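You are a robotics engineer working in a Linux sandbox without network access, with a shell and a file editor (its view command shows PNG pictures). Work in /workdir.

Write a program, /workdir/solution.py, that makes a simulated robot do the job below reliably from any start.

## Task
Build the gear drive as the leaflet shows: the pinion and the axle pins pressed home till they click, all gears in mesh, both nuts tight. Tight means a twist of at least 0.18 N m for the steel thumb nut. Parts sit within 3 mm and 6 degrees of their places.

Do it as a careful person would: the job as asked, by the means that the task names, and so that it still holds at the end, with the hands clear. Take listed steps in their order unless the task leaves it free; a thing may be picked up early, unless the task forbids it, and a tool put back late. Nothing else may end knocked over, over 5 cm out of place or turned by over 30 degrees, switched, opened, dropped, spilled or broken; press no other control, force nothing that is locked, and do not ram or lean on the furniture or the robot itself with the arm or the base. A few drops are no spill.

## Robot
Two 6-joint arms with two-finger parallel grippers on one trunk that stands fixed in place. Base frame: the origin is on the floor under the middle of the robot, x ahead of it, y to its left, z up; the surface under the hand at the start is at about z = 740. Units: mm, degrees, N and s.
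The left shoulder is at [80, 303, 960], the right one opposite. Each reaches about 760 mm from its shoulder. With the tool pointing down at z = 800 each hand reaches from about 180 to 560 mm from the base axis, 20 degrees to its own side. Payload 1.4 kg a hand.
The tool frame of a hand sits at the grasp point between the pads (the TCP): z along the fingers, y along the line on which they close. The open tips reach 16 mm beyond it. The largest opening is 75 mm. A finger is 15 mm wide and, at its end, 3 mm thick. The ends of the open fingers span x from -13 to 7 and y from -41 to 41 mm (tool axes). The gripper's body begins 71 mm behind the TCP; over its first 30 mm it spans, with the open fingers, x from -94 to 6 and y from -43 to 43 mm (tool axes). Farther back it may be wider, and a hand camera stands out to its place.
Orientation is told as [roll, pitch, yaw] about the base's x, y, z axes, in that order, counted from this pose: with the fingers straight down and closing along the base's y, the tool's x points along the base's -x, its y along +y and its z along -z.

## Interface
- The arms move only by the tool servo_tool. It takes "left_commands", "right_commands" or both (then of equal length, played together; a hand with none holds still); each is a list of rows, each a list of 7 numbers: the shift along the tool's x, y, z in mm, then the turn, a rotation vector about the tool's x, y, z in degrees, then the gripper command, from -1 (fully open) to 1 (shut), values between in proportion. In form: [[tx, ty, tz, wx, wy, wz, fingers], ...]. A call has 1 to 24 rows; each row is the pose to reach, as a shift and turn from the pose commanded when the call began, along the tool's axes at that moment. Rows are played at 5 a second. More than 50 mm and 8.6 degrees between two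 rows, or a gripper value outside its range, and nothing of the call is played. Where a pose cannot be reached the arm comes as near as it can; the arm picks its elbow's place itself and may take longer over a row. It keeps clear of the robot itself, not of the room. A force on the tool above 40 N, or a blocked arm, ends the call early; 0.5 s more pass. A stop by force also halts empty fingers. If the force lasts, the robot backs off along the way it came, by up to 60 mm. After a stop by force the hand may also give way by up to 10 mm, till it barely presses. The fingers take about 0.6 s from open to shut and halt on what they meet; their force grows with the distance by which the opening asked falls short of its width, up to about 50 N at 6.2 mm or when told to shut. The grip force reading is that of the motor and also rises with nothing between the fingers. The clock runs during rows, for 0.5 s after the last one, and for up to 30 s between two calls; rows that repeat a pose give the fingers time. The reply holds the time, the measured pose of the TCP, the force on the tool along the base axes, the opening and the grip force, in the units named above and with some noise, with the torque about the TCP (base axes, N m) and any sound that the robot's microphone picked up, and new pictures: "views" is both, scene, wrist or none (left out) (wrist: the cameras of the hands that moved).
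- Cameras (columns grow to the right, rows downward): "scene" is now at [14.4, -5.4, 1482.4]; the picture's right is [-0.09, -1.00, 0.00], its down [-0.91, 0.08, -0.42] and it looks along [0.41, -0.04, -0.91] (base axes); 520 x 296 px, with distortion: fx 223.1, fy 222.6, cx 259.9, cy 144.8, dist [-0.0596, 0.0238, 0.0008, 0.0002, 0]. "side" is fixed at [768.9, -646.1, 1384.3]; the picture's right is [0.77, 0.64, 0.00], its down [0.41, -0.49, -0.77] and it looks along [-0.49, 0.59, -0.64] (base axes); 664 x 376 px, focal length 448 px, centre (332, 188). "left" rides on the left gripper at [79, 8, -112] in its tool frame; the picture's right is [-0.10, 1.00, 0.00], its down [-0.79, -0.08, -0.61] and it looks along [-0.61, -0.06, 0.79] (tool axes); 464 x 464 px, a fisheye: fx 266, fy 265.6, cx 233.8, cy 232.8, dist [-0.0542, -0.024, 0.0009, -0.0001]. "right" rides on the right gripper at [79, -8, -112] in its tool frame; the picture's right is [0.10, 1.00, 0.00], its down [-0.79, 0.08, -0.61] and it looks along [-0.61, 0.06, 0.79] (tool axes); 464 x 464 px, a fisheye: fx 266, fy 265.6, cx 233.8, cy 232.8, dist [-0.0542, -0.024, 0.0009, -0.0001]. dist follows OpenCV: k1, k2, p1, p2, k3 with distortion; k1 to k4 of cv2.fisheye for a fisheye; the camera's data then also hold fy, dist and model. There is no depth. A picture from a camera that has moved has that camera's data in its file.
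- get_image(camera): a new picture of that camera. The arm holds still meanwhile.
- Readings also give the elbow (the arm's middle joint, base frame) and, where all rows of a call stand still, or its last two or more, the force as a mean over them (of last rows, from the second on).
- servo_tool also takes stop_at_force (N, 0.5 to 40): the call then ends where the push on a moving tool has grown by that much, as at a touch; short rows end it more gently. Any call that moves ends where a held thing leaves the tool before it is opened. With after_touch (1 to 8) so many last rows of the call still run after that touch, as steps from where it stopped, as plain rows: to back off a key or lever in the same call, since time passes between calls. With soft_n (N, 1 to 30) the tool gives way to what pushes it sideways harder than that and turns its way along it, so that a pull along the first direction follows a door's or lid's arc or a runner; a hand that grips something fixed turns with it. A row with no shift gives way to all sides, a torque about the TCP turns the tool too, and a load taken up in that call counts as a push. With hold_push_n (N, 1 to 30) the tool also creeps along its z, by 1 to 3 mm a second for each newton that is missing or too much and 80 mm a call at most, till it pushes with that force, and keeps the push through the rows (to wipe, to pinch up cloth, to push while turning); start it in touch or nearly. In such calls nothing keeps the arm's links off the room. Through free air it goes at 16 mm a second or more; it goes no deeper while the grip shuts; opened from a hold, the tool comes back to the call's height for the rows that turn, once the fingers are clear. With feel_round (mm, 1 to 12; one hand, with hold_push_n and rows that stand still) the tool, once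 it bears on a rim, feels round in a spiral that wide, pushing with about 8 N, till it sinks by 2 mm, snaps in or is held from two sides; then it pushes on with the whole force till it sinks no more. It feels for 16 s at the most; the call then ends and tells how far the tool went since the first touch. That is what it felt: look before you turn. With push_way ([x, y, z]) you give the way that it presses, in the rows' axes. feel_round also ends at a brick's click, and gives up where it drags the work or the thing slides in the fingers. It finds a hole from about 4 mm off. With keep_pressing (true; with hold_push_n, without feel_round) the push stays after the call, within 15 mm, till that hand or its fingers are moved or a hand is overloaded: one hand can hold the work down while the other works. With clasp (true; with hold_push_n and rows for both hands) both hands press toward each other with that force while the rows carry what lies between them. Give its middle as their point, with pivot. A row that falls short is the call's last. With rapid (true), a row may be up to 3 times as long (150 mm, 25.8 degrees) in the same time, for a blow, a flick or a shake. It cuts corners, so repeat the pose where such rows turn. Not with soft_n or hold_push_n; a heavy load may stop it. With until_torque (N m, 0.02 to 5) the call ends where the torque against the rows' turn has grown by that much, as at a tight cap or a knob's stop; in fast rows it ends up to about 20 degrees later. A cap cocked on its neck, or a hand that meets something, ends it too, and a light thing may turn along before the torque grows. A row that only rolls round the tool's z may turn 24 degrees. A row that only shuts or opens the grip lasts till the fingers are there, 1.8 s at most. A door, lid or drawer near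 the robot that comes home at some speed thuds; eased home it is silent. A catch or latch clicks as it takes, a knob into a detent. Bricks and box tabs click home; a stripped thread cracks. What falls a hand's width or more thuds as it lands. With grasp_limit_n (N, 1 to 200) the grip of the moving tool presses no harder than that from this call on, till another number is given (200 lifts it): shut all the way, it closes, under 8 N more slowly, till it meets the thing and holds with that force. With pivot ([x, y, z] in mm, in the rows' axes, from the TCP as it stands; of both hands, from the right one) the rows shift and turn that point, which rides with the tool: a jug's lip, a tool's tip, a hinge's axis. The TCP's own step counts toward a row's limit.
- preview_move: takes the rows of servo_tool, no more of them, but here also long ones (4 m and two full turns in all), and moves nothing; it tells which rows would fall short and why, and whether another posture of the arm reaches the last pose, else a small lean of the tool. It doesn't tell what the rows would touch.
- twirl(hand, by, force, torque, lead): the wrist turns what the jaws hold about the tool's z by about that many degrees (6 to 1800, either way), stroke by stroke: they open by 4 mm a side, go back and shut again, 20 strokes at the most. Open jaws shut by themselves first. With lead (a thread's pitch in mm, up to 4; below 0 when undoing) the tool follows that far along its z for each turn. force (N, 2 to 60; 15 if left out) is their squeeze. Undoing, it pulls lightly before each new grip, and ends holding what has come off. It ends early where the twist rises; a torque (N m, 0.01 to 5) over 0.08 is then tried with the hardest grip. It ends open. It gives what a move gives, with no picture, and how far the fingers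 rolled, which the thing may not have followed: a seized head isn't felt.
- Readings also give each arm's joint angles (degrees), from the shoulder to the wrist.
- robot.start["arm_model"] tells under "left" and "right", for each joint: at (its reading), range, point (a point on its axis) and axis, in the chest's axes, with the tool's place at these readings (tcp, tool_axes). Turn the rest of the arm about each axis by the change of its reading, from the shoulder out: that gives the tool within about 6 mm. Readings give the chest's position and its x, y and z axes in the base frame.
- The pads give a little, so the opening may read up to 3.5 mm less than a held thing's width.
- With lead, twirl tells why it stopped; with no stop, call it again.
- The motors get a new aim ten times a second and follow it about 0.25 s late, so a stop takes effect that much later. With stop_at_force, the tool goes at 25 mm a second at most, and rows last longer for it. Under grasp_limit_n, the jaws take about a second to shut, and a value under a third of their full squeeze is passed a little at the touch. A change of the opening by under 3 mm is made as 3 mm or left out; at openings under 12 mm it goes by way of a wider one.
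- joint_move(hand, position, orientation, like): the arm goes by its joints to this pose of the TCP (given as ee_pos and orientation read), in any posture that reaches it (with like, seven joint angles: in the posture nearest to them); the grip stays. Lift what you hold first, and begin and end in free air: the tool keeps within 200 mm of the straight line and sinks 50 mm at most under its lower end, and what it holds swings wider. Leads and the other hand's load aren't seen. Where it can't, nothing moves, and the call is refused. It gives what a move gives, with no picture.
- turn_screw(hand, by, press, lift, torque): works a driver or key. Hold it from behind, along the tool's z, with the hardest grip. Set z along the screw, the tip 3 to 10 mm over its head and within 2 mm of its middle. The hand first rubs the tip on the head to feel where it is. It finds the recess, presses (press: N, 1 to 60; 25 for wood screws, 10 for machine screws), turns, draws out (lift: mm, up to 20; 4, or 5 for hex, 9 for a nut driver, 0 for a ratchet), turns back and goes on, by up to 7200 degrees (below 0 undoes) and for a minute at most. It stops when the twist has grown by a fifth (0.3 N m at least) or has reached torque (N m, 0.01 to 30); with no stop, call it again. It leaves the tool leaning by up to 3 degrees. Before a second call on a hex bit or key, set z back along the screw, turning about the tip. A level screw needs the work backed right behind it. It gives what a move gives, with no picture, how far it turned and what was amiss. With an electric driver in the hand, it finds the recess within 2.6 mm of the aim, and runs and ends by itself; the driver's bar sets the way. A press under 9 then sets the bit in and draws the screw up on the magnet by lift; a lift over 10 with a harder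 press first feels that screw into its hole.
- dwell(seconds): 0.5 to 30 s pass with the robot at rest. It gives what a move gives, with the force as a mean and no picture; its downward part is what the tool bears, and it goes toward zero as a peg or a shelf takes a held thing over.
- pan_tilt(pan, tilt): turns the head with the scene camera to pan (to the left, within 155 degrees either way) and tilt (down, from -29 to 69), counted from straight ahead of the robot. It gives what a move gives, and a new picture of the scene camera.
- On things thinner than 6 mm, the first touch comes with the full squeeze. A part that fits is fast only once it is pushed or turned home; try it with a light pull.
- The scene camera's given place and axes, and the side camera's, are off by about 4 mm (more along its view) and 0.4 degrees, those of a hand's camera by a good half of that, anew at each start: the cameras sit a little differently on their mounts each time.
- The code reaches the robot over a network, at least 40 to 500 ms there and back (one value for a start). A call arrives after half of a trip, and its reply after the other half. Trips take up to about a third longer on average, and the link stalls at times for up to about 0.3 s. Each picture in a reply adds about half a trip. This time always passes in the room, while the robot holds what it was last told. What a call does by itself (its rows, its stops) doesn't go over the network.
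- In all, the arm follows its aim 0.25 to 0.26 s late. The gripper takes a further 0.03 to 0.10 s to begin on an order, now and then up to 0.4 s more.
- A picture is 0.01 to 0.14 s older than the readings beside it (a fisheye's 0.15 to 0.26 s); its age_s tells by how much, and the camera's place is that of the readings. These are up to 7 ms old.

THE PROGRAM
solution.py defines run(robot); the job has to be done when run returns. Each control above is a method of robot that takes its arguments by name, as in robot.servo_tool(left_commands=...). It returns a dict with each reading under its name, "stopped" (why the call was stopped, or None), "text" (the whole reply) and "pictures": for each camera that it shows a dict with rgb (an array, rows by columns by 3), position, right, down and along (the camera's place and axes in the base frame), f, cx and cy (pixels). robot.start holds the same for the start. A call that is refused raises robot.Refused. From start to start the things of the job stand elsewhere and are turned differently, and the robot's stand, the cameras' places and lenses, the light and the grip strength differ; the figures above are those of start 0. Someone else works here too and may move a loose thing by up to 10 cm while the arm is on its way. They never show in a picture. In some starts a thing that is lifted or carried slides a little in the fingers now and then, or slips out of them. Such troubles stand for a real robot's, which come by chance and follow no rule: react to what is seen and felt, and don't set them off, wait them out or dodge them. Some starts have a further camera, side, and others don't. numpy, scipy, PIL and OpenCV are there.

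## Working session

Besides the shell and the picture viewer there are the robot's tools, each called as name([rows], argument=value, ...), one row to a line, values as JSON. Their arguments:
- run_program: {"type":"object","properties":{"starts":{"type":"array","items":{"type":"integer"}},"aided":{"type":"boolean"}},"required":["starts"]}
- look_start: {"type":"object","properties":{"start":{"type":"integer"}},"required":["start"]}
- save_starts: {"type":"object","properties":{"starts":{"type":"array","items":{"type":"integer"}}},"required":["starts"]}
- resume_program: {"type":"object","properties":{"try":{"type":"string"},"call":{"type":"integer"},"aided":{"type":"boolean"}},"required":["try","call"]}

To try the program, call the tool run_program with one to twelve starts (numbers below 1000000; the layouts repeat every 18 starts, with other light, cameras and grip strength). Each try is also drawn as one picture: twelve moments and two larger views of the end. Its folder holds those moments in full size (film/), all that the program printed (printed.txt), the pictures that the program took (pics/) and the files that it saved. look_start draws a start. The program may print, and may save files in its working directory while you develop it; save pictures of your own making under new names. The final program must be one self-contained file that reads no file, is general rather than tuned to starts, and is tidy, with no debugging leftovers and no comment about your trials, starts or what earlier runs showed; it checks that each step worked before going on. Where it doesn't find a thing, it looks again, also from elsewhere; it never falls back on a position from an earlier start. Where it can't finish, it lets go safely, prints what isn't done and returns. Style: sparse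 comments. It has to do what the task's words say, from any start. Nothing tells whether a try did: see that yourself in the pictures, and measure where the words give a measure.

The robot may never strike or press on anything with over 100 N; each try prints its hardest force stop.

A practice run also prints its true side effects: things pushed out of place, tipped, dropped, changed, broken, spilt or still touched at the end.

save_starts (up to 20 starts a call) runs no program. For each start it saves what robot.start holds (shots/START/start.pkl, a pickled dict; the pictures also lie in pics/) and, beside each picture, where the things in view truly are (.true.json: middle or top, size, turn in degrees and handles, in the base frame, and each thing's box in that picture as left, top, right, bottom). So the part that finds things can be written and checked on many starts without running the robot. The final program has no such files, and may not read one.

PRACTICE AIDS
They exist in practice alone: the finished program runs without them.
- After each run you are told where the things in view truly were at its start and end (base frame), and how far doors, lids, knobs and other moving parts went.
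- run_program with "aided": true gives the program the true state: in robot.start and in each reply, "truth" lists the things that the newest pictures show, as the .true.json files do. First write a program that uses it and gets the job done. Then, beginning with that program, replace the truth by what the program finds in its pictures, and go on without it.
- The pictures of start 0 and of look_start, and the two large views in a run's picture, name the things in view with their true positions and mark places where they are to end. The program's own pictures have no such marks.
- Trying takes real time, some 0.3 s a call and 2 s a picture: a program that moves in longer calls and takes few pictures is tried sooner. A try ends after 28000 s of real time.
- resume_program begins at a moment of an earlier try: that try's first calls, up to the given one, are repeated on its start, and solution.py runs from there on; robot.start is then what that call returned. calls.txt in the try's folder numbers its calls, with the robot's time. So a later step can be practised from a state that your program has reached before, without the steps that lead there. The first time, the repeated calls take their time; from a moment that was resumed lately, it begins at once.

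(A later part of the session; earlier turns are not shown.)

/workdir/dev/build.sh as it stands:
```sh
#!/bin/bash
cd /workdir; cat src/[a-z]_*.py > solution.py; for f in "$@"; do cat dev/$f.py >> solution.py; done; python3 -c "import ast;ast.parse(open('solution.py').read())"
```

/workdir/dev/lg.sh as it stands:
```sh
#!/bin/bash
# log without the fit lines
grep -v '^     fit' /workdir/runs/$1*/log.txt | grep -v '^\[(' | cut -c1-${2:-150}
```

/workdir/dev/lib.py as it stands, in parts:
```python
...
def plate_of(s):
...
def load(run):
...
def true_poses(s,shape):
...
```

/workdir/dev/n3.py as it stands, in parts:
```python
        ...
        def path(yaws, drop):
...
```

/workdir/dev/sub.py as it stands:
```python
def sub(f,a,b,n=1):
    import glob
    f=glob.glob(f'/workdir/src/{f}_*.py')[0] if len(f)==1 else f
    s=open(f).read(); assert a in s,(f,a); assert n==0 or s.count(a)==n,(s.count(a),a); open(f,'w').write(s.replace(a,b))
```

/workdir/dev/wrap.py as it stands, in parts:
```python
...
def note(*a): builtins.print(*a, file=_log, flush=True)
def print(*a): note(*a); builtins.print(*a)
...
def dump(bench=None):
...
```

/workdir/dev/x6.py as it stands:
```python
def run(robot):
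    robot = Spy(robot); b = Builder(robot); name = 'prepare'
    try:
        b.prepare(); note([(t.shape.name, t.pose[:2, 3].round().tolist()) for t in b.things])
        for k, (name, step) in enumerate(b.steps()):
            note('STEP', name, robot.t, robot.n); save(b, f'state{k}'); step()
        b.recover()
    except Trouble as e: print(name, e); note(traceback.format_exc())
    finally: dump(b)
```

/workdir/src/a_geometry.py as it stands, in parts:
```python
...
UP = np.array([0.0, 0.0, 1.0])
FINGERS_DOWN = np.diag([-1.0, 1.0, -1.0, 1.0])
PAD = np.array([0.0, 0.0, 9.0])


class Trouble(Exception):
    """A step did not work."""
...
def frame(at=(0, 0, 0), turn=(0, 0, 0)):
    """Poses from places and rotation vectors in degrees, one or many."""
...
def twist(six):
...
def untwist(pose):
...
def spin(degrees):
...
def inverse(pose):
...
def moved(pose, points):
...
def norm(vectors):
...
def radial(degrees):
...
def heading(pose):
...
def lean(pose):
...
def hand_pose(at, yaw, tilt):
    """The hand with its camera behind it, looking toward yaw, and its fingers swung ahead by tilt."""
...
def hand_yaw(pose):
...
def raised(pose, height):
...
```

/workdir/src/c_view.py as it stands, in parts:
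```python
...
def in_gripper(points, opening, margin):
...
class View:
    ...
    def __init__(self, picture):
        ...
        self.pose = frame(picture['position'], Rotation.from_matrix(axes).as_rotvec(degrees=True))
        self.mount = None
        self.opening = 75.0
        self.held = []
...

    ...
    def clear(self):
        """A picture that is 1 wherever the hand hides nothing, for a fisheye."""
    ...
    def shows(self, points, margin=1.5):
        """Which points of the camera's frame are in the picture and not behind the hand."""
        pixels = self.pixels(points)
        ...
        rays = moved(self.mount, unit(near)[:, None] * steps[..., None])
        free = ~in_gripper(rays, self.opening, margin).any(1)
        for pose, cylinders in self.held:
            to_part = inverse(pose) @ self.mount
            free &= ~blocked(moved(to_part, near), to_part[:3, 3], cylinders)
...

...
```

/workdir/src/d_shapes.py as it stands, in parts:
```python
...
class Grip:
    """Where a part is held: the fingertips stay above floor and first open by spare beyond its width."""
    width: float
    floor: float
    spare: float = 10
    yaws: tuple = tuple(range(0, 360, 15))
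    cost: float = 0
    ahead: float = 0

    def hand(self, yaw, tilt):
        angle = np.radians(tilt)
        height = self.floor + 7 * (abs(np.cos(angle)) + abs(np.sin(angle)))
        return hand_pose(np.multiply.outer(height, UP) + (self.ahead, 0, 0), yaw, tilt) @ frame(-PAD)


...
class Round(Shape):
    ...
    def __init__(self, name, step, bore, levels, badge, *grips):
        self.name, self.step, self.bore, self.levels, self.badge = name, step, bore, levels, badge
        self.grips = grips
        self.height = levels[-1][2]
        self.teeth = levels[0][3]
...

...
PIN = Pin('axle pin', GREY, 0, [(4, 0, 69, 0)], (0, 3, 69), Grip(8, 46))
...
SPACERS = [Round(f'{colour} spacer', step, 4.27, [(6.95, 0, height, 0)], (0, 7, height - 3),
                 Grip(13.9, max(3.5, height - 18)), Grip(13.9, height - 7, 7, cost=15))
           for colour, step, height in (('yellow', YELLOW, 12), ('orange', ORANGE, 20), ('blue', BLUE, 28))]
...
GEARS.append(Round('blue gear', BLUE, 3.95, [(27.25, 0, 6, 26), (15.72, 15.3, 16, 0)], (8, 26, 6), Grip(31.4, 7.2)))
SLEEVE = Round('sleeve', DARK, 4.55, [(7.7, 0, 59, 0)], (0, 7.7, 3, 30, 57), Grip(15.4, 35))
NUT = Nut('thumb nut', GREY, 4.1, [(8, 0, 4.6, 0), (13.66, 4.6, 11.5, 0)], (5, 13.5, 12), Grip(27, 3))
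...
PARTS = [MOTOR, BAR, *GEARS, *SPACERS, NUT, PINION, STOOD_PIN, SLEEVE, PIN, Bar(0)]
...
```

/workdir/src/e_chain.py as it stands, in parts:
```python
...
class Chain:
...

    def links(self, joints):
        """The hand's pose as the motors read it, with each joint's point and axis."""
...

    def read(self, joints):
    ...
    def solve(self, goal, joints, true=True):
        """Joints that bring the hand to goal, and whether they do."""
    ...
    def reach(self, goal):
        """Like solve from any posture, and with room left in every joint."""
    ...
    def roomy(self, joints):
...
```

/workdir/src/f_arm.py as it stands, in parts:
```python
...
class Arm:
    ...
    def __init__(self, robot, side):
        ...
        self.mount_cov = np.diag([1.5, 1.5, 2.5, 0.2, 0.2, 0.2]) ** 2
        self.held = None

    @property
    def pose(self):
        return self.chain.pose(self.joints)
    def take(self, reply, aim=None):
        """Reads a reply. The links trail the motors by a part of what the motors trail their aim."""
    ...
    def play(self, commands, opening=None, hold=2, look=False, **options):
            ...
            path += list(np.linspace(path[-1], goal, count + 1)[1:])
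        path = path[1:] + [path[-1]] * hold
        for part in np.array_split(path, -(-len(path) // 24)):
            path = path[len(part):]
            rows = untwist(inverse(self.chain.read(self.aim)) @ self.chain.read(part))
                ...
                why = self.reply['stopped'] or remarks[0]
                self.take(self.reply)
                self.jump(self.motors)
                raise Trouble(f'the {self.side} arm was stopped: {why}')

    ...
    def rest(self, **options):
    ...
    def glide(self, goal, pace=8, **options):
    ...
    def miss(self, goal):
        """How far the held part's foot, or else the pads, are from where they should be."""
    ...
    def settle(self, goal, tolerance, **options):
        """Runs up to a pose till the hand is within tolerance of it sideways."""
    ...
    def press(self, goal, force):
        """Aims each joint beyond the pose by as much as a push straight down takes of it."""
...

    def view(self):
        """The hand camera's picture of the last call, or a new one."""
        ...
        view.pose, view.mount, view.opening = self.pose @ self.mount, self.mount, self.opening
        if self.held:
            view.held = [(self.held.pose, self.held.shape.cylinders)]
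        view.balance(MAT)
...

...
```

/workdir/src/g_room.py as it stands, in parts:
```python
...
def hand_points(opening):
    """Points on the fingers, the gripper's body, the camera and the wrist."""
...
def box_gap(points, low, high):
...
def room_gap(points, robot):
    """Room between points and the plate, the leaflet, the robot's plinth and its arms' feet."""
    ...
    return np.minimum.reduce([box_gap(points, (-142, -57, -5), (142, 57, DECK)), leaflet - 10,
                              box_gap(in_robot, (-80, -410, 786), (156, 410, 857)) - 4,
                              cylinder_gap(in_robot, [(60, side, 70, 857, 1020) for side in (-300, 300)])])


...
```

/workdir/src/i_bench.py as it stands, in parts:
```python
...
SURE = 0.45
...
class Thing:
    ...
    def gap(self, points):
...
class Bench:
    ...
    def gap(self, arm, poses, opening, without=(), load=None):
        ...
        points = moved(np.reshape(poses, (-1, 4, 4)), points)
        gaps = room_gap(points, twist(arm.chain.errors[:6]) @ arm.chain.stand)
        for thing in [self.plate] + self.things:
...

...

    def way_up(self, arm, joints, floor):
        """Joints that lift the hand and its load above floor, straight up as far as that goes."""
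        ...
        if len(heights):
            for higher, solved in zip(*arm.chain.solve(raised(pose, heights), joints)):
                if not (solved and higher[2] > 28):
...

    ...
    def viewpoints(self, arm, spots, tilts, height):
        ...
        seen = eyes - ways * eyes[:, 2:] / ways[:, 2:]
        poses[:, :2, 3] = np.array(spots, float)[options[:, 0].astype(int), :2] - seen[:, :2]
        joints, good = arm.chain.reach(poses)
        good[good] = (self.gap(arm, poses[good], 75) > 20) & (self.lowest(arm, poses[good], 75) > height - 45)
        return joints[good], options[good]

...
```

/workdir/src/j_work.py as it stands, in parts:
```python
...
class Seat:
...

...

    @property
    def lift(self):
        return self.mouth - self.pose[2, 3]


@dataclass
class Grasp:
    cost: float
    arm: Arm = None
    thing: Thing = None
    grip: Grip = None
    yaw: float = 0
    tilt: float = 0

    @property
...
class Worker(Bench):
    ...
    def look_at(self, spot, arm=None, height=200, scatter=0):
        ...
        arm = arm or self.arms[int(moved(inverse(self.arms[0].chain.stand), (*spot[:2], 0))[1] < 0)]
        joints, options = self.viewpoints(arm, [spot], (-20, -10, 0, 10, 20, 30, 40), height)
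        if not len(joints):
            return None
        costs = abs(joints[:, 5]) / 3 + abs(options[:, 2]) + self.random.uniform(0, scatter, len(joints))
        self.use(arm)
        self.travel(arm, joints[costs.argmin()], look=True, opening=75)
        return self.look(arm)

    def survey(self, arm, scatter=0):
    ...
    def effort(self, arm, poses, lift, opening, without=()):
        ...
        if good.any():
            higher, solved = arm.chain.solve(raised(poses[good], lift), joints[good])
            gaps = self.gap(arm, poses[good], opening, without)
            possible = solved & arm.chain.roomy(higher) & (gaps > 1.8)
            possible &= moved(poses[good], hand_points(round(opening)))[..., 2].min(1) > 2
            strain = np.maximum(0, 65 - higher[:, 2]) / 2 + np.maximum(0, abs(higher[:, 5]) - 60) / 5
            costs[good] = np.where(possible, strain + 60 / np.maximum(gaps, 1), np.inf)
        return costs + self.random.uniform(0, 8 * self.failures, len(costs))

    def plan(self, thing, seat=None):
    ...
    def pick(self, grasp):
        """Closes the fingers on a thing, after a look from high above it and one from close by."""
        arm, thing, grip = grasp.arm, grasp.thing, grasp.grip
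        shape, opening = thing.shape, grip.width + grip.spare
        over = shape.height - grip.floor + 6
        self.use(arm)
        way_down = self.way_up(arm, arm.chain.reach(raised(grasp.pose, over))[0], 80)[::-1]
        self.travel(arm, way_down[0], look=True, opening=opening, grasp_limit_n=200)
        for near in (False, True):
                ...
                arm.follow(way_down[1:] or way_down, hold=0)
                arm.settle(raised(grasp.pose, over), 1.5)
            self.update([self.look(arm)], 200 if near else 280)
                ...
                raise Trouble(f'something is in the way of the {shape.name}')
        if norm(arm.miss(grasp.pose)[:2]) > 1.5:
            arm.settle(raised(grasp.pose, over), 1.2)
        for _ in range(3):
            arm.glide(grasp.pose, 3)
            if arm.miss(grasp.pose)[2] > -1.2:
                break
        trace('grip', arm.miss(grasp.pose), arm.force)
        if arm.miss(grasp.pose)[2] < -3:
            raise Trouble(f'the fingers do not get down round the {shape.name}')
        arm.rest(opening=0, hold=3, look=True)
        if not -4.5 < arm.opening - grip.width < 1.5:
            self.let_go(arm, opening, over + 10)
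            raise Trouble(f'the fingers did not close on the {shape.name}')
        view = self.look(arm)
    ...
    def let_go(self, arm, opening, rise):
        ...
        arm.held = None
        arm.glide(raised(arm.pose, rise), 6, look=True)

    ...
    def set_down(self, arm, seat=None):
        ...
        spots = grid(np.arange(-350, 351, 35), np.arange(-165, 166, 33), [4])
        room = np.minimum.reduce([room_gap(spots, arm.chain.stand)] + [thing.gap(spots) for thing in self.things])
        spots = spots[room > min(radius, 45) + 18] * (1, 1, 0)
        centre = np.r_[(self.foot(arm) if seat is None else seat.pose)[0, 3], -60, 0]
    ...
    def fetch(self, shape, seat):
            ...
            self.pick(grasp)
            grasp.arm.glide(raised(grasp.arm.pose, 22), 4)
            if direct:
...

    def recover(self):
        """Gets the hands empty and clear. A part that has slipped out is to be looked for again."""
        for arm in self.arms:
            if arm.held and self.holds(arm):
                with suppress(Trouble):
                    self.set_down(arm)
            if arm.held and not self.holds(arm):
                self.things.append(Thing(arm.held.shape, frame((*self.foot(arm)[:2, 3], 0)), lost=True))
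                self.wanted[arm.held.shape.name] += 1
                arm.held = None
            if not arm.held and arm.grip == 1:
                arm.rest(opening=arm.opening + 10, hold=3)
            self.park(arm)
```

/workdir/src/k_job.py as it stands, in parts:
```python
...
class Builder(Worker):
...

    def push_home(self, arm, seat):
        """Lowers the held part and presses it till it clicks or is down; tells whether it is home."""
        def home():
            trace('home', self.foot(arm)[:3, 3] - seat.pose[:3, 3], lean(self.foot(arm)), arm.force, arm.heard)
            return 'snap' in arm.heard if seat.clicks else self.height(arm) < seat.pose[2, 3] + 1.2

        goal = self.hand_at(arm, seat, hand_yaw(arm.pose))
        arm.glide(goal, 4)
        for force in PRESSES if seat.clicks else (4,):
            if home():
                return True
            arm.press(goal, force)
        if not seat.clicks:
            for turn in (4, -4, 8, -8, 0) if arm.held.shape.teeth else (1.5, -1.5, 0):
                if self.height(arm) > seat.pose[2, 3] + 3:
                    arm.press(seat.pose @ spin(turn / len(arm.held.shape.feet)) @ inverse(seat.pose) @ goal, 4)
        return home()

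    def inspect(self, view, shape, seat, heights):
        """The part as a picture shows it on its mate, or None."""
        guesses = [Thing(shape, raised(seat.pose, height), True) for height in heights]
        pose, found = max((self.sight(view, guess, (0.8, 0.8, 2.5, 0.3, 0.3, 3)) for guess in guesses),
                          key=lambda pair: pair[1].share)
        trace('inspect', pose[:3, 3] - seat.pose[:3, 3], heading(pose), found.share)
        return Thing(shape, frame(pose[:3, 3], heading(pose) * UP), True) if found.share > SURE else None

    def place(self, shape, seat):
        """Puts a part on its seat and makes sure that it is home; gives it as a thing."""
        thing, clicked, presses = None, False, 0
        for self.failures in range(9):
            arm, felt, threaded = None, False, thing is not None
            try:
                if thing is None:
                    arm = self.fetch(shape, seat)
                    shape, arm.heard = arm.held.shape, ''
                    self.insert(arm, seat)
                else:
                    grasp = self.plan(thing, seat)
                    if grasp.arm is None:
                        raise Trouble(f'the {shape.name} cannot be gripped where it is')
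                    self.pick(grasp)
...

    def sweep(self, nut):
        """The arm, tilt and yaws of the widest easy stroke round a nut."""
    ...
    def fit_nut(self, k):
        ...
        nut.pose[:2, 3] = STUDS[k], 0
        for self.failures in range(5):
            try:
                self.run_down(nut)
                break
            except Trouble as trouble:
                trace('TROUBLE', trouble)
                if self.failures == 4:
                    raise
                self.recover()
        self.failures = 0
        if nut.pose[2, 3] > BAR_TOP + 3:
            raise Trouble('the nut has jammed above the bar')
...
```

```bash
cd /workdir; cp -r src /tmp/src_bak1; python3 - <<'E'
exec(open('dev/sub.py').read())
# plinth as occluder
sub('a',"PAD = np.array([0.0, 0.0, 9.0])\n","PAD = np.array([0.0, 0.0, 9.0])\nPLINTH = np.array([(-80, -410, 786), (156, 410, 857.0)])\n")
open('src/a_geometry.py','a').write('''

def behind_plinth(points, eye):
    """Which points of the robot's frame are hidden from the eye by the slab that carries the arms."""
    ends = (PLINTH[:, None] - eye) / (points - eye + 1e-9)
    enter, leave = ends.min(0).max(-1), ends.max(0).min(-1)
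    return (enter < leave) & (enter < 1) & (leave > 0)
''')
sub('c',"""        self.mount = None
        self.opening = 75.0""","""        self.on_robot = self.pose
        self.mount = None
        self.opening = 75.0""")
sub('c',"""        free = ~in_gripper(rays, self.opening, margin).any(1)
""","""        free = ~in_gripper(rays, self.opening, margin).any(1)
        free &= ~behind_plinth(moved(self.on_robot, near), self.on_robot[:3, 3])
""")
sub('c',"are in the picture and not behind the hand.","are in the picture and not behind the robot.")
sub('e',"""    def links(self, joints):""","""    @property
    def base(self):
        \"\"\"The robot's true pose by the plate.\"\"\"
        return twist(self.errors[:6]) @ self.stand

    def links(self, joints):""")
sub('f',"""        if self.held:
            view.held""","""        view.on_robot = inverse(self.chain.base) @ view.pose
        if self.held:
            view.held""")
sub('f',"""        self.held = None

    @property""","""        self.held = None
        self.mishaps = []

    @property""")
sub('f',"""        path = path[1:] + [path[-1]] * hold
""","""        path = path[1:] + [path[-1]] * hold
        end = self.chain.pose(path[-1])
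""")
sub('f',"""                self.take(self.reply)
""","""                self.mishaps.append(end)
                self.take(self.reply)
""")
sub('f',"""    def view(self):""","""    def misgiving(self, poses):
        \"\"\"How like each pose is to those in which something has gone wrong.\"\"\"
        likeness = np.zeros(len(poses))
        for pose in self.mishaps:
            turn = norm(untwist(inverse(pose) @ poses)[:, 3:])
            likeness += np.exp(-(norm(poses[:, :2, 3] - pose[:2, 3]) / 70) ** 2 - (turn / 20) ** 2)
        return likeness

    def view(self):""")
sub('g',"box_gap(in_robot, (-80, -410, 786), (156, 410, 857)) - 4","box_gap(in_robot, *PLINTH) - 4")
sub('i',"        self.failures = 0\n","")
sub('i',"twist(arm.chain.errors[:6]) @ arm.chain.stand)","arm.chain.base)")
sub('i',"""    def way_up(self, arm, joints, floor):""","""    def above(self, arm, pose, height):
        \"\"\"A pose this much higher; beside the plinth it is also farther from that.\"\"\"
        beside = moved(inverse(arm.chain.base), pose[:3, 3])[0] < PLINTH[1, 0] + 40
        aside = np.multiply.outer(beside * np.minimum(height / 2, 15), arm.chain.stand[:3, 0])
        return frame(aside) @ raised(pose, height)

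    def way_up(self, arm, joints, floor):""")
sub('i',"arm.chain.solve(raised(pose, heights), joints)","arm.chain.solve(self.above(arm, pose, heights), joints)")
sub('i',"""        poses[:, :2, 3] = np.array(spots, float)[options[:, 0].astype(int), :2] - seen[:, :2]
        joints, good = arm.chain.reach(poses)
""","""        shifts = np.c_[np.array(spots, float)[options[:, 0].astype(int), :2] - seen[:, :2], np.zeros(len(seen))]
        poses = frame(shifts) @ poses
        joints, good = arm.chain.reach(poses)
        good &= ~behind_plinth(*(moved(inverse(arm.chain.base), points + shifts) for points in (seen, eyes)))
        good &= arm.misgiving(poses) < 0.7
""")
# grips
sub('d',"""    \"\"\"Where a part is held: the fingertips stay above floor and first open by spare beyond its width.\"\"\"""",
"""    \"\"\"Where a part is held: the fingertips stay above floor and first open by spare beyond its width.

    The pads' middle lies along the part's x axis by ahead, and past the part, as the camera looks, by beyond.
    \"\"\"""")
sub('d',"    ahead: float = 0\n","    ahead: float = 0\n    beyond: float = 0\n")
sub('d',"""        return hand_pose(np.multiply.outer(height, UP) + (self.ahead, 0, 0), yaw, tilt) @ frame(-PAD)""",
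"""        middle = np.multiply.outer(height, UP) + (self.ahead, 0, 0) + self.beyond * radial(yaw)
        return hand_pose(middle, yaw, tilt) @ frame(-PAD)""")
sub('d',"        self.grips = grips\n","        self.grips = [*grips, *(replace(grip, beyond=3.5, cost=grip.cost + 20) for grip in grips)]\n")
sub('d',"Grip(15.4, 35))","Grip(15.4, 35), Grip(15.4, 14, cost=15))")
# work
sub('j',"""    cost: float
    arm: Arm = None
    thing: Thing = None
    grip: Grip = None
    yaw: float = 0
    tilt: float = 0
""","""    cost: float
    arm: Arm = None
    thing: Thing = None
    grip: Grip = None
    yaw: float = 0
    tilt: float = 0
""")
sub('j',"""        joints, options = self.viewpoints(arm, [spot], (-20, -10, 0, 10, 20, 30, 40), height)
        if not len(joints):
            return None
        costs = abs(joints[:, 5]) / 3 + abs(options[:, 2]) + self.random.uniform(0, scatter, len(joints))
        self.use(arm)
        self.travel(arm, joints[costs.argmin()], look=True, opening=75)
        return self.look(arm)
""","""        for _ in range(3):
            joints, options = self.viewpoints(arm, [spot], (-30, -20, -10, 0, 10, 20, 30, 40), height)
            if not len(joints):
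                break
            costs = abs(joints[:, 5]) / 3 + abs(options[:, 2]) + self.random.uniform(0, scatter, len(joints))
            with suppress(Trouble):
                self.use(arm)
                self.travel(arm, joints[costs.argmin()], look=True, opening=75)
                return self.look(arm)
        return None
""")
sub('j',"""            higher, solved = arm.chain.solve(raised(poses[good], lift), joints[good])
            gaps = self.gap(arm, poses[good], opening, without)
            possible = solved & arm.chain.roomy(higher) & (gaps > 1.8)
            possible &= moved(poses[good], hand_points(round(opening)))[..., 2].min(1) > 2
            strain = np.maximum(0, 65 - higher[:, 2]) / 2 + np.maximum(0, abs(higher[:, 5]) - 60) / 5
            costs[good] = np.where(possible, strain + 60 / np.maximum(gaps, 1), np.inf)
        return costs + self.random.uniform(0, 8 * self.failures, len(costs))
""","""            poses, joints, points = poses[good], joints[good], hand_points(round(opening))
            higher, solved = arm.chain.solve(raised(poses, lift), joints)
            gaps = self.gap(arm, poses, opening, without)
            possible = solved & arm.chain.roomy(higher) & (gaps > 1.8) & (moved(poses, points)[..., 2].min(1) > 2)
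            strain = np.maximum(0, 65 - higher[:, 2]) / 2 + np.maximum(0, abs(higher[:, 5]) - 60) / 5
            to_plinth = box_gap(moved(arm.chain.read(joints), points), *PLINTH).min(1)
            sight = moved(inverse(arm.chain.base) @ poses, [PAD, arm.mount[:3, 3]]).swapaxes(0, 1)
            risk = 4 * np.maximum(0, 22 - to_plinth) + 30 * behind_plinth(*sight) + 25 * arm.misgiving(poses)
            costs[good] = np.where(possible, strain + risk + 60 / np.maximum(gaps, 1), np.inf)
        return costs
""")
sub('j',"""        arm, thing, grip = grasp.arm, grasp.thing, grasp.grip
        shape, opening = thing.shape, grip.width + grip.spare
        over = shape.height - grip.floor + 6
        self.use(arm)
        way_down = self.way_up(arm, arm.chain.reach(raised(grasp.pose, over))[0], 80)[::-1]
""","""        def hover():
            return self.above(arm, grasp.pose, over)

        arm, thing, grip = grasp.arm, grasp.thing, grasp.grip
        shape, opening = thing.shape, grip.width + grip.spare
        over = shape.height - grip.floor + 6
        self.use(arm)
        way_down = self.way_up(arm, arm.chain.reach(hover())[0], 80)[::-1]
""")
sub('j',"arm.settle(raised(grasp.pose, over), 1.5)","arm.settle(hover(), 1.5)")
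sub('j',"""        if norm(arm.miss(grasp.pose)[:2]) > 1.5:
            arm.settle(raised(grasp.pose, over), 1.2)""","""        if norm(arm.miss(hover())[:2]) > 1.5:
            arm.settle(hover(), 1.2)""")
sub('j',"""        if arm.miss(grasp.pose)[2] < -3:
            raise""","""        thing.lost = not thing.fixed
        if arm.miss(grasp.pose)[2] < -3:
            raise""")
sub('j',"        arm.glide(raised(arm.pose, rise), 6, look=True)","        arm.glide(self.above(arm, arm.pose, rise), 6, look=True)")
sub('j',"grasp.arm.glide(raised(grasp.arm.pose, 22), 4)","grasp.arm.glide(self.above(grasp.arm, grasp.arm.pose, 22), 4)")
sub('j',"""        room = np.minimum.reduce([room_gap(spots, arm.chain.stand)] + [thing.gap(spots) for thing in self.things])
""","""        room = np.minimum.reduce([room_gap(spots + height * UP, arm.chain.base) for height in (0, 45)]
                                 + [thing.gap(spots) for thing in self.things])
""")
s=open('src/j_work.py').read()
s=s[:s.index("    def recover(self):")]+'''    def recover(self):
        """Gets the hands empty and clear. A part that has slipped out is to be looked for again."""
        for arm in self.arms:
            for _ in range(4):
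                with suppress(Trouble):
                    if arm.held and self.holds(arm):
                        self.set_down(arm)
                    elif arm.held:
                        self.things.append(Thing(arm.held.shape, frame((*self.foot(arm)[:2, 3], 0)), lost=True))
                        self.wanted[arm.held.shape.name] += 1
                        arm.held = None
                    if arm.grip == 1:
                        arm.rest(opening=arm.opening + 10, hold=3)
                    self.park(arm)
                    break
            if arm.held:
                raise Trouble(f'the {arm.held.shape.name} cannot be put down')
'''
open('src/j_work.py','w').write(s)
s=open('src/k_job.py').read()
a=s.index("    def push_home("); b=s.index("    def sweep(")
s=s[:a]+'''    def push_home(self, arm, seat):
        """Lowers the held part and presses it till it clicks or is down."""
        def home():
            trace('home', self.foot(arm)[:3, 3] - seat.pose[:3, 3], lean(self.foot(arm)), arm.force, arm.heard)
            return 'snap' in arm.heard if seat.clicks else self.height(arm) < seat.pose[2, 3] + 1.2

        goal = self.hand_at(arm, seat, hand_yaw(arm.pose))
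        arm.glide(goal, 4)
        for force in PRESSES if seat.clicks else (4,):
            if home():
                return
            arm.press(goal, force)
        if not seat.clicks:
            for turn in (4, -4, 8, -8, 0) if arm.held.shape.teeth else (1.5, -1.5, 0):
                if self.height(arm) > seat.pose[2, 3] + 3:
                    arm.press(seat.pose @ spin(turn / len(arm.held.shape.feet)) @ inverse(seat.pose) @ goal, 4)
        home()

    def inspect(self, shape, seat, view=None, heights=(0,)):
        """The part as pictures show it on its mate, or None. The first picture is searched at these heights."""
        for scatter in (None, 0, 60):
            if scatter is not None:
                view, heights = self.look_at(seat.pose[:2, 3], None, 150, scatter), np.arange(0, seat.lift + 1, 5)
            if view:
                guesses = [Thing(shape, raised(seat.pose, height), True) for height in heights]
                pose, found = max((self.sight(view, guess, (0.8, 0.8, 2.5, 0.3, 0.3, 3)) for guess in guesses),
                                  key=lambda pair: pair[1].share)
                trace('inspect', pose[:3, 3] - seat.pose[:3, 3], heading(pose), found.share)
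                if found.share > SURE:
                    return Thing(shape, frame(pose[:3, 3], heading(pose) * UP), True)
        return None

    def thread(self, shape, seat, thing):
        """Gets the part onto its mate, or takes hold of it again if it is there as thing; gives the arm."""
        if thing is None:
            arm = self.fetch(shape, seat)
            arm.heard = ''
            self.insert(arm, seat)
            return arm
        grasp = self.plan(thing, seat)
        if grasp.arm is None:
            raise Trouble(f'the {shape.name} cannot be gripped where it is')
        self.pick(grasp)
        return grasp.arm

    def fallen_on(self, shape, seat):
        """The part, if it has slipped out of the fingers onto its mate."""
        for lost in self.things:
            if lost.lost and norm(lost.pose[:2, 3] - seat.pose[:2, 3]) < 12 and (thing := self.inspect(shape, seat)):
                self.things[self.things.index(lost)] = thing
                self.wanted[shape.name] -= 1
                return thing
        return None

    def leave(self, arm, seat):
        """Lets go of the part on its mate; gives it as a thing, as it is seen or else as it was felt."""
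        shape, height = arm.held.shape, max(0, self.height(arm) - seat.pose[2, 3])
        felt = Thing(shape, frame(seat.pose[:3, 3] + height * UP, heading(self.foot(arm)) * UP), True)
        self.release(arm)
        thing = self.inspect(shape, seat, self.look(arm), {0, height} if height > 3 else (0,)) or felt
        thing.pose[2, 3] -= 1.8 * (height < 1.5)
        self.things.append(thing)
        return thing

    def place(self, shape, seat):
        """Puts a part on its seat and makes sure that it is home; gives it as a thing."""
        thing, clicked, presses = None, not seat.clicks, 0
        for _ in range(9):
            try:
                arm = self.thread(shape, seat, thing)
            except Trouble as trouble:
                trace('TROUBLE', trouble)
                why = trouble
                for arm in self.arms:
                    arm.mishaps.append(arm.pose)
                self.recover()
                thing = thing or self.fallen_on(shape, seat)
            else:
                with suppress(Trouble):
                    self.push_home(arm, seat)
                clicked, presses = clicked or 'snap' in arm.heard, presses + 1
                thing, why = self.leave(arm, seat), Trouble(f'the {shape.name} does not go home')
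            if thing and thing.pose[2, 3] < seat.pose[2, 3] + 2.2 and (clicked or presses > 2):
                thing.pose[2, 3] = seat.pose[2, 3]
                return thing
        raise why

'''+s[b:]
s=s.replace('''        for self.failures in range(5):
            try:
                self.run_down(nut)
                break
            except Trouble as trouble:
                trace('TROUBLE', trouble)
                if self.failures == 4:
                    raise
                self.recover()
        self.failures = 0
''','''        for attempt in range(5):
            try:
                self.run_down(nut)
                break
            except Trouble as trouble:
                trace('TROUBLE', trouble)
                if attempt == 4:
                    raise
                self.recover()
''')
open('src/k_job.py','w').write(s)
E
cat > dev/plans.py <<'E'
exec(open('/workdir/dev/lib.py').read())
def trace(*a): pass
def fake(s):
    st=pickle.load(open(f'/workdir/shots/{s}/start.pkl','rb')); R=type('R',(),dict(start=st)); b=Builder(R)
    for a in b.arms: a.chain.stand=inverse(plate_of(s))
    b.things=[Thing(sh,p) for sh in PARTS[:-2] for p in true_poses(s,sh)]
    if s==7: b.things.append(Thing(SPACERS[0],frame((*moved(inverse(plate_of(s)),(601,275,749))[:2],0))))
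    return b
for s in map(int,sys.argv[1:]):
    b=fake(s); out=[]; t0=time.time()
    def place(shape,seat,*a,**k):
        g=min((b.plan(t,seat) for t in b.loose(shape)),key=lambda g:g.cost); mark=''
        if g.cost>110 and (shape is not PIN or g.cost==np.inf): g=min((b.plan(t) for t in b.loose(shape)),key=lambda g:g.cost); mark='*'
        if mark or g.cost>45: out.append(f'{mark}{shape.name[:2]}{shape.name.split()[-1][:2]}:'+(f'{g.arm.side[0]}{g.tilt}/{g.grip.cost}/{g.cost:.0f}' if g.arm else 'NONE'))
        b.things.remove(g.thing or b.loose(shape)[0]); t=Thing(shape,seat.pose.copy(),True); b.things.append(t); return t
    def run_down(nut):
        nut.pose[2,3]=BAR_TOP; a,t,y=b.sweep(nut); out.append(f'sweep:{a.side[0]}{t}/{y[0]-y[-1]}')
    b.place=place; b.run_down=run_down
    for n,st in b.steps(): st()
    print(s,' '.join(out),round(time.time()-t0),flush=True)
E
export OMP_NUM_THREADS=1; (python3 dev/plans.py 0 1 2 3 4 5 6 7 8 > /tmp/p1 2>&1 &  python3 dev/plans.py 9 10 11 12 13 14 15 16 17 > /tmp/p2 2>&1; wait); cat /tmp/p1 /tmp/p2
```

```text
0 yesp:r-25/20/80 slsl:l33/0/73 sweep:r0/150 sweep:r0/150 13
1 *momo:r47/60/115 slsl:l40/0/85 thnu:r33/0/65 sweep:l8/150 thnu:r33/0/59 sweep:r8/150 10
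2 blge:r25/0/52 sweep:l0/150 sweep:r0/150 11
3 *momo:r33/0/40 blge:r33/0/76 slsl:r25/0/46 sweep:l8/150 sweep:r0/150 13
4 sweep:l0/150 sweep:r0/150 14
5 slsl:l-25/15/91 sweep:l0/150 sweep:r0/150 14
6 orsp:l8/15/49 sweep:l0/150 sweep:r0/150 16
7 orge:l25/0/45 slsl:r25/0/47 sweep:l0/150 sweep:r0/150 12
8 *momo:r33/60/95 axpi:r33/0/58 axpi:r33/0/71 axpi:r40/0/91 blsp:l33/0/70 yege:l33/0/74 thnu:l40/0/86 sweep:l0/150 sweep:r16/150 12
9 momo:l8/0/75 sweep:l0/150 sweep:r0/150 14
10 orsp:l25/0/50 yege:l25/0/48 orge:l40/0/89 blge:r40/0/88 slsl:l47/0/109 sweep:l16/150 sweep:r0/150 11
11 *momo:r0/0/2 axpi:r25/0/47 axpi:r33/0/67 orsp:l33/0/70 orge:l33/0/64 slsl:l33/0/64 thnu:r40/0/87 sweep:l0/150 thnu:r40/0/95 sweep:r8/150 11
12 *momo:r33/0/38 yesp:l40/0/96 *blsp:r54/0/74 yege:l25/0/56 slsl:r33/0/74 sweep:l16/150 sweep:r0/150 11
13 slsl:l33/0/64 sweep:l0/150 sweep:r0/150 13
14 *momo:r16/0/24 orge:r25/0/46 slsl:l40/0/87 sweep:l8/150 sweep:r0/150 12
15 orge:r25/0/48 sweep:l0/150 sweep:r0/150 14
16 yesp:l25/0/71 orsp:l25/0/46 yege:l25/0/48 orge:l40/0/92 blge:l33/0/65 sweep:l16/150 sweep:r0/150 12
17 slsl:l33/0/66 sweep:l0/150 sweep:r0/150 13
```

```bash
cd /workdir; python3 - <<'E'
exec(open('dev/sub.py').read())
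sub('k',"""        thing.pose[2, 3] -= 1.8 * (height < 1.5)
""","""        if height < 1.5 and thing.pose[2, 3] < seat.pose[2, 3] + 4:
            thing.pose[2, 3] = seat.pose[2, 3]
""")
open('src/l_run.py','w').write('''

def run(robot):
    builder = Builder(robot)
    steps = builder.steps()
    try:
        builder.prepare()
        while steps:
            _, step = steps[0]
            step()
            del steps[0]
    except Trouble as trouble:
        print(f'Stopped: {trouble}. Not fitted:', ', '.join(name for name, _ in steps))
    try:
        builder.recover()
    except Trouble as trouble:
        print(f'The hands are not empty: {trouble}.')
''')
sub('dev/x6.py',"    finally: dump(b)","    finally:\n        import resource; note('rss', resource.getrusage(resource.RUSAGE_SELF).ru_maxrss // 1024); dump(b)")
E
rm -rf runs/023_* ; dev/build.sh wrap x6
```

```text
(no output)
```

run_program(starts=[0,4,5,9,12])

```text
start 0: the program ran to its end; ended at 2030 s after 772 calls; force stops 0; side effects: none; picture: runs/026_start0/film.png
truly, at the start (base frame, mm): red gear motor middle [278.0, -335.0, 767.0], turned -74.0 degrees; yellow spacer middle [171.0, 101.0, 755.0], turned -55.0 degrees; yellow gear middle [451.0, 53.0, 765.0], turned -70.0 degrees; orange spacer middle [543.0, -79.0, 759.0], turned -168.0 degrees; orange gear middle [292.0, 261.0, 761.0], turned -123.0 degrees; blue spacer middle [252.0, 40.0, 763.0], turned 8.0 degrees; blue gear middle [444.0, -84.0, 757.0], turned 132.0 degrees; black sleeve middle [480.0, 185.0, 779.0], turned 30.0 degrees; black sleeve middle [258.0, 123.0, 779.0], turned 178.0 degrees; bridge bar middle [220.0, -110.0, 764.0], turned -90.0 degrees; white pinion middle [494.0, -274.0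, 758.0], turned -71.0 degrees; axle pin middle [340.0, -310.0, 783.0], turned -90.0 degrees; axle pin middle [340.0, -360.0, 783.0], turned -90.0 degrees; axle pin middle [340.0, -410.0, 783.0], turned -90.0 degrees; steel thumb nut middle [406.0, -423.0, 755.0], turned 0.0 degrees; steel thumb nut middle [240.0, -448.0, 755.0], turned 70.0 degrees
truly, at the end (base frame, mm): red gear motor middle [340.0, -172.0, 779.0], turned -90.0 degrees; yellow spacer middle [340.0, -110.0, 781.0], turned -55.0 degrees; yellow gear middle [340.0, -110.0, 803.0], turned -63.0 degrees; orange spacer middle [340.0, -73.0, 785.0], turned -179.0 degrees; orange gear middle [340.0, -73.0, 807.0], turned -34.0 degrees; blue spacer middle [341.0, -37.0, 789.0], turned 22.0 degrees; blue gear middle [341.0, -37.0, 811.0], turned -111.0 degrees; black sleeve middle [339.0, -224.0, 790.0], turned 46.0 degrees; black sleeve middle [341.0, 4.0, 790.0], turned 133.0 degrees; bridge bar middle [340.0, -111.0, 823.0], turned -90.0 degrees; white pinion middle [340.0, -147.0, 796.0], turned -164.0 degrees; axle pin middle [340.0, -109.0, 795.0], turned -135.0 degrees; axle pin middle [340.0, -73.0, 795.0], turned -135.0 degrees; axle pin middle [340.0, -36.0, 795.0], turned -135.0 degrees; steel thumb nut middle [340.0, -224.0, 832.0], turned -45.0 degrees; steel thumb nut middle [341.0, 4.0, 832.0], turned 39.0 degrees

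start 4: the program ran to its end; ended at 1680 s after 643 calls; force stops 0; side effects: none; picture: runs/026_start4/film.png
truly, at the start (base frame, mm): red gear motor middle [386.0, -363.0, 767.0], turned 148.0 degrees; yellow spacer middle [241.0, 368.0, 755.0], turned 148.0 degrees; yellow gear middle [404.0, 396.0, 765.0], turned -153.0 degrees; orange spacer middle [271.0, -3.0, 759.0], turned 116.0 degrees; orange gear middle [425.0, 224.0, 761.0], turned 141.0 degrees; blue spacer middle [470.0, 314.0, 763.0], turned -160.0 degrees; blue gear middle [514.0, 109.0, 757.0], turned -142.0 degrees; black sleeve middle [301.0, 437.0, 779.0], turned -46.0 degrees; black sleeve middle [412.0, 139.0, 779.0], turned -140.0 degrees; bridge bar middle [220.0, 40.0, 764.0], turned -90.0 degrees; white pinion middle [418.0, 34.0, 758.0], turned -58.0 degrees; axle pin middle [340.0, -160.0, 783.0], turned -90.0 degrees; axle pin middle [340.0, -210.0, 783.0], turned -90.0 degrees; axle pin middle [340.0, -260.0, 783.0], turned -90.0 degrees; steel thumb nut middle [185.0, -144.0, 755.0], turned -29.0 degrees; steel thumb nut middle [539.0, -192.0, 755.0], turned -101.0 degrees
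truly, at the end (base frame, mm): red gear motor middle [340.0, -22.0, 779.0], turned -91.0 degrees; yellow spacer middle [340.0, 41.0, 781.0], turned -91.0 degrees; yellow gear middle [340.0, 41.0, 803.0], turned 83.0 degrees; orange spacer middle [340.0, 77.0, 785.0], turned 103.0 degrees; orange gear middle [340.0, 77.0, 807.0], turned 119.0 degrees; blue spacer middle [341.0, 114.0, 789.0], turned 169.0 degrees; blue gear middle [340.0, 113.0, 811.0], turned 37.0 degrees; black sleeve middle [340.0, 154.0, 790.0], turned -53.0 degrees; black sleeve middle [339.0, -74.0, 790.0], turned -15.0 degrees; bridge bar middle [340.0, 40.0, 823.0], turned -90.0 degrees; white pinion middle [340.0, 3.0, 796.0], turned -74.0 degrees; axle pin middle [340.0, 41.0, 795.0], turned -76.0 degrees; axle pin middle [340.0, 77.0, 795.0], turned -86.0 degrees; axle pin middle [340.0, 114.0, 795.0], turned -65.0 degrees; steel thumb nut middle [340.0, -74.0, 832.0], turned -64.0 degrees; steel thumb nut middle [341.0, 154.0, 832.0], turned -53.0 degrees

start 5: the program ran to its end; ended at 815 s after 294 calls; force stops 0; side effects: none; picture: runs/026_start5/film.png
truly, at the start (base frame, mm): red gear motor middle [254.0, -323.0, 767.0], turned -155.0 degrees; yellow spacer middle [437.0, 71.0, 755.0], turned -130.0 degrees; yellow gear middle [354.0, 349.0, 765.0], turned 142.0 degrees; orange spacer middle [533.0, 213.0, 759.0], turned -53.0 degrees; orange gear middle [282.0, 225.0, 761.0], turned -115.0 degrees; blue spacer middle [280.0, 315.0, 763.0], turned 47.0 degrees; blue gear middle [459.0, 330.0, 757.0], turned 66.0 degrees; black sleeve middle [500.0, 138.0, 779.0], turned -165.0 degrees; black sleeve middle [172.0, 137.0, 779.0], turned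 39.0 degrees; bridge bar middle [220.0, 40.0, 764.0], turned -90.0 degrees; white pinion middle [537.0, -99.0, 758.0], turned 134.0 degrees; axle pin middle [340.0, -160.0, 783.0], turned -90.0 degrees; axle pin middle [340.0, -210.0, 783.0], turned -90.0 degrees; axle pin middle [340.0, -260.0, 783.0], turned -90.0 degrees; steel thumb nut middle [383.0, -355.0, 755.0], turned -51.0 degrees; steel thumb nut middle [203.0, -227.0, 755.0], turned 12.0 degrees
truly, at the end (base frame, mm): red gear motor middle [340.0, -22.0, 779.0], turned -90.0 degrees; yellow spacer middle [339.0, 40.0, 781.0], turned -135.0 degrees; yellow gear middle [340.0, 40.0, 803.0], turned -156.0 degrees; orange spacer middle [340.0, 77.0, 785.0], turned -38.0 degrees; orange gear middle [340.0, 77.0, 807.0], turned -106.0 degrees; blue spacer middle [340.0, 114.0, 789.0], turned 18.0 degrees; blue gear middle [340.0, 113.0, 811.0], turned 41.0 degrees; black sleeve middle [339.0, 154.0, 791.0], turned 11.0 degrees; black sleeve middle [172.0, 137.0, 779.0], turned 39.0 degrees; bridge bar middle [220.0, 40.0, 764.0], turned -90.0 degrees; white pinion middle [340.0, 3.0, 796.0], turned -136.0 degrees; axle pin middle [340.0, 40.0, 795.0], turned -80.0 degrees; axle pin middle [340.0, 77.0, 795.0], turned -90.0 degrees; axle pin middle [340.0, 113.0, 795.0], turned -60.0 degrees; steel thumb nut middle [383.0, -355.0, 755.0], turned -51.0 degrees; steel thumb nut middle [203.0, -227.0, 755.0], turned 12.0 degrees
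sleeve 2 there is no way to take the sleeve to its place

start 9: the program ran to its end; ended at 915 s after 273 calls; force stops 0; side effects: none; picture: runs/026_start9/film.png
truly, at the start (base frame, mm): red gear motor middle [271.0, -174.0, 767.0], turned -21.0 degrees; yellow spacer middle [523.0, 192.0, 755.0], turned 40.0 degrees; yellow gear middle [522.0, 107.0, 765.0], turned 69.0 degrees; orange spacer middle [312.0, 51.0, 759.0], turned -32.0 degrees; orange gear middle [361.0, 253.0, 761.0], turned -101.0 degrees; blue spacer middle [352.0, 391.0, 763.0], turned -141.0 degrees; blue gear middle [420.0, 392.0, 757.0], turned -125.0 degrees; black sleeve middle [506.0, 302.0, 779.0], turned 95.0 degrees; black sleeve middle [418.0, 291.0, 779.0], turned -66.0 degrees; bridge bar middle [270.0, 40.0, 764.0], turned -90.0 degrees; white pinion middle [528.0, -284.0, 758.0], turned -111.0 degrees; axle pin middle [390.0, -160.0, 783.0], turned -90.0 degrees; axle pin middle [390.0, -210.0, 783.0], turned -90.0 degrees; axle pin middle [390.0, -260.0, 783.0], turned -90.0 degrees; steel thumb nut middle [334.0, -258.0, 755.0], turned -60.0 degrees; steel thumb nut middle [475.0, -13.0, 755.0], turned -151.0 degrees
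truly, at the end (base frame, mm): red gear motor middle [281.0, -21.0, 775.0], turned 141.0 degrees; yellow spacer middle [523.0, 192.0, 755.0], turned 40.0 degrees; yellow gear middle [522.0, 107.0, 765.0], turned 69.0 degrees; orange spacer middle [312.0, 51.0, 759.0], turned -32.0 degrees; orange gear middle [361.0, 253.0, 761.0], turned -101.0 degrees; blue spacer middle [352.0, 391.0, 763.0], turned -141.0 degrees; blue gear middle [420.0, 392.0, 757.0], turned -125.0 degrees; black sleeve middle [506.0, 302.0, 779.0], turned 95.0 degrees; black sleeve middle [418.0, 291.0, 779.0], turned -66.0 degrees; bridge bar middle [269.0, 41.0, 764.0], turned -90.0 degrees; white pinion middle [528.0, -284.0, 758.0], turned -111.0 degrees; axle pin middle [390.0, -160.0, 783.0], turned -90.0 degrees; axle pin middle [390.0, -210.0, 783.0], turned -90.0 degrees; axle pin middle [390.0, -260.0, 783.0], turned -90.0 degrees; steel thumb nut middle [334.0, -258.0, 755.0], turned -60.0 degrees; steel thumb nut middle [475.0, -13.0, 755.0], turned -151.0 degrees
the motor no motor is to be seen

start 12: the program ran to its end; ended at 502 s after 166 calls; force stops 0; side effects: rd spacer0 is still touched; picture: runs/026_start12/film.png
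truly, at the start (base frame, mm): red gear motor middle [620.0, -145.0, 767.0], turned 28.0 degrees; yellow spacer middle [645.0, 54.0, 755.0], turned -93.0 degrees; yellow gear middle [606.0, 143.0, 765.0], turned 23.0 degrees; orange spacer middle [404.0, -8.0, 759.0], turned 129.0 degrees; orange gear middle [441.0, 326.0, 761.0], turned 35.0 degrees; blue spacer middle [693.0, -21.0, 763.0], turned -37.0 degrees; blue gear middle [572.0, 308.0, 757.0], turned -21.0 degrees; black sleeve middle [517.0, 101.0, 779.0], turned -75.0 degrees; black sleeve middle [412.0, 40.0, 779.0], turned -109.0 degrees; bridge bar middle [370.0, -60.0, 764.0], turned -90.0 degrees; white pinion middle [337.0, -377.0, 758.0], turned -131.0 degrees; axle pin middle [490.0, -260.0, 783.0], turned -90.0 degrees; axle pin middle [490.0, -310.0, 783.0], turned -90.0 degrees; axle pin middle [490.0, -360.0, 783.0], turned -90.0 degrees; steel thumb nut middle [340.0, -254.0, 755.0], turned -122.0 degrees; steel thumb nut middle [459.0, -264.0, 755.0], turned -96.0 degrees
truly, at the end (base frame, mm): red gear motor middle [489.0, -121.0, 779.0], turned -90.0 degrees; yellow spacer middle [644.0, 55.0, 770.0], turned -93.0 degrees; yellow gear middle [606.0, 143.0, 765.0], turned 23.0 degrees; orange spacer middle [404.0, -8.0, 759.0], turned 129.0 degrees; orange gear middle [441.0, 326.0, 761.0], turned 35.0 degrees; blue spacer middle [693.0, -21.0, 763.0], turned -37.0 degrees; blue gear middle [572.0, 308.0, 757.0], turned -21.0 degrees; black sleeve middle [517.0, 101.0, 779.0], turned -75.0 degrees; black sleeve middle [412.0, 40.0, 779.0], turned -109.0 degrees; bridge bar middle [370.0, -60.0, 764.0], turned -90.0 degrees; white pinion middle [489.0, -96.0, 796.0], turned -106.0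 degrees; axle pin middle [490.0, -23.0, 795.0], turned -10.0 degrees; axle pin middle [490.0, 13.0, 795.0], turned -29.0 degrees; axle pin middle [490.0, -59.0, 795.0], turned -110.0 degrees; steel thumb nut middle [340.0, -254.0, 755.0], turned -122.0 degrees; steel thumb nut middle [459.0, -264.0, 755.0], turned -96.0 degrees
the yellow spacer the yellow spacer cannot be put down
```

```bash
cd /workdir; for s in 5 9 12; do echo == $s; dev/lg.sh 026_start$s 170 | grep -E "TROUBLE|STEP|rss|out of reach|slid|heard: [^s]" | tail -14; done; echo; dev/lg.sh 026_start9 200 | head -30;  dev/lg.sh 026_start12 220 | awk '/STEP the yellow spacer/{f=1} f' | head -20
```

```text
== 5
STEP the blue gear 684.9 247
STEP sleeve 1 737.0 268
STEP sleeve 2 799.7 290
   [292] TROUBLE the sleeve is not where it was
   [294] TROUBLE there is no way to take the sleeve to its place
   [294] TROUBLE there is no way to take the sleeve to its place
   [294] TROUBLE there is no way to take the sleeve to its place
   [294] TROUBLE there is no way to take the sleeve to its place
   [294] TROUBLE there is no way to take the sleeve to its place
   [294] TROUBLE there is no way to take the sleeve to its place
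   [294] TROUBLE there is no way to take the sleeve to its place
   [294] TROUBLE there is no way to take the sleeve to its place
    note('STEP', name, robot.t, robot.n); save(b, f'state{k}'); step()
rss 310
== 9
STEP the motor 129.4 35
   [48] TROUBLE the left arm was stopped: stopped in row 5 (left hand): the held thing left the tool; the commanded pose is now the measured one
   [60] TROUBLE the fingers do not get down round the motor
   [72] TROUBLE the fingers do not get down round the motor
   [86] TROUBLE the fingers do not get down round the motor
   [102] heard: thud
   [103] TROUBLE the right arm was stopped: stopped in row 13 (right hand): the held thing left the tool; the commanded pose is now the measured one
   [146] TROUBLE no motor is to be seen
   [188] TROUBLE no motor is to be seen
   [229] TROUBLE no motor is to be seen
   [271] TROUBLE no motor is to be seen
    note('STEP', name, robot.t, robot.n); save(b, f'state{k}'); step()
rss 456
== 12
STEP the motor 134.4 37
STEP the pinion 239.6 73
   [83] slid [ -0.47   0.34   0.19   0.47   1.72 -66.36] 21 29 38
STEP axle pin 1 299.1 95
STEP axle pin 2 355.6 116
   [133] slid [-1.06  0.4  -0.57  0.33  1.02 -0.01] 13 18 28
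STEP axle pin 3 418.2 138
   [152] slid [-0.82 -0.51 -0.15 -0.6   0.69 -0.01] 28 35 48
STEP the yellow spacer 474.6 157
   [166] TROUBLE there is no room to put the yellow spacer down
    note('STEP', name, robot.t, robot.n); save(b, f'state{k}'); step()
rss 268

STEP the motor 129.4 35
   [35] plan True 60.18 left 0 8
   [44] grip [-0.93  0.22 -0.11] [-0.63 -0.21  1.03]
   [47] stopped in row 5 (left hand): the held thing left the tool; the commanded pose is now the measured one
   [48] TROUBLE the left arm was stopped: stopped in row 5 (left hand): the held thing left the tool; the commanded pose is now the measured one
   [53] plan True 10.18 right 180 0
   [60] grip [-2.05 -3.76 -4.8 ] [ 0.18 -0.1   6.91]
   [60] TROUBLE the fingers do not get down round the motor
   [64] plan True 34.72 right 180 0
   [72] grip [-0.11 -5.51 -3.81] [-0.52 -0.92  5.48]
   [72] TROUBLE the fingers do not get down round the motor
   [76] plan True 44.19 left 0 25
   [86] grip [-2.2  -2.4  -4.54] [-1.7  -0.58  1.43]
   [86] TROUBLE the fingers do not get down round the motor
   [90] plan True 44.15 right 180 25
   [99] grip [ 0.52  0.39 -1.59] [ 0.08 -0.86  0.44]
   [102] heard: thud
   [102] stopped in row 13 (right hand): the held thing left the tool; the commanded pose is now the measured one
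   [103] TROUBLE the right arm was stopped: stopped in row 13 (right hand): the held thing left the tool; the commanded pose is now the measured one
   [146] TROUBLE no motor is to be seen
   [188] TROUBLE no motor is to be seen
   [229] TROUBLE no motor is to be seen
   [271] TROUBLE no motor is to be seen
the motor no motor is to be seen
Traceback (most recent call last):
  File "solution.py", line 1966, in run
    note('STEP', name, robot.t, robot.n); save(b, f'state{k}'); step()
                                                                ~~~~^^
  File "solution.py", line 1841, in fit_motor
    self.driver = self.place(MOTOR, Seat(frame((RING, 0, DECK)), RING_TOP, 360))
STEP the yellow spacer 474.6 157
   [157] plan False 56.97 left 45 47
   [164] grip [1.95 0.47 2.14] [-0.59 -2.67  0.88]
   [166] TROUBLE there is no room to put the yellow spacer down
the yellow spacer the yellow spacer cannot be put down
Traceback (most recent call last):
  File "solution.py", line 1756, in place
    arm = self.thread(shape, seat, thing)
  File "solution.py", line 1721, in thread
    arm = self.fetch(shape, seat)
  File "solution.py", line 1654, in fetch
    self.set_down(grasp.arm, seat)
    ~~~~~~~~~~~~~^^^^^^^^^^^^^^^^^
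  File "solution.py", line 1622, in set_down
    raise Trouble(f'there is no room to put the {shape.name} down')
<run_path>.Trouble: there is no room to put the yellow spacer down

During handling of the above exception, another exception occurred:

Traceback (most recent call last):
```

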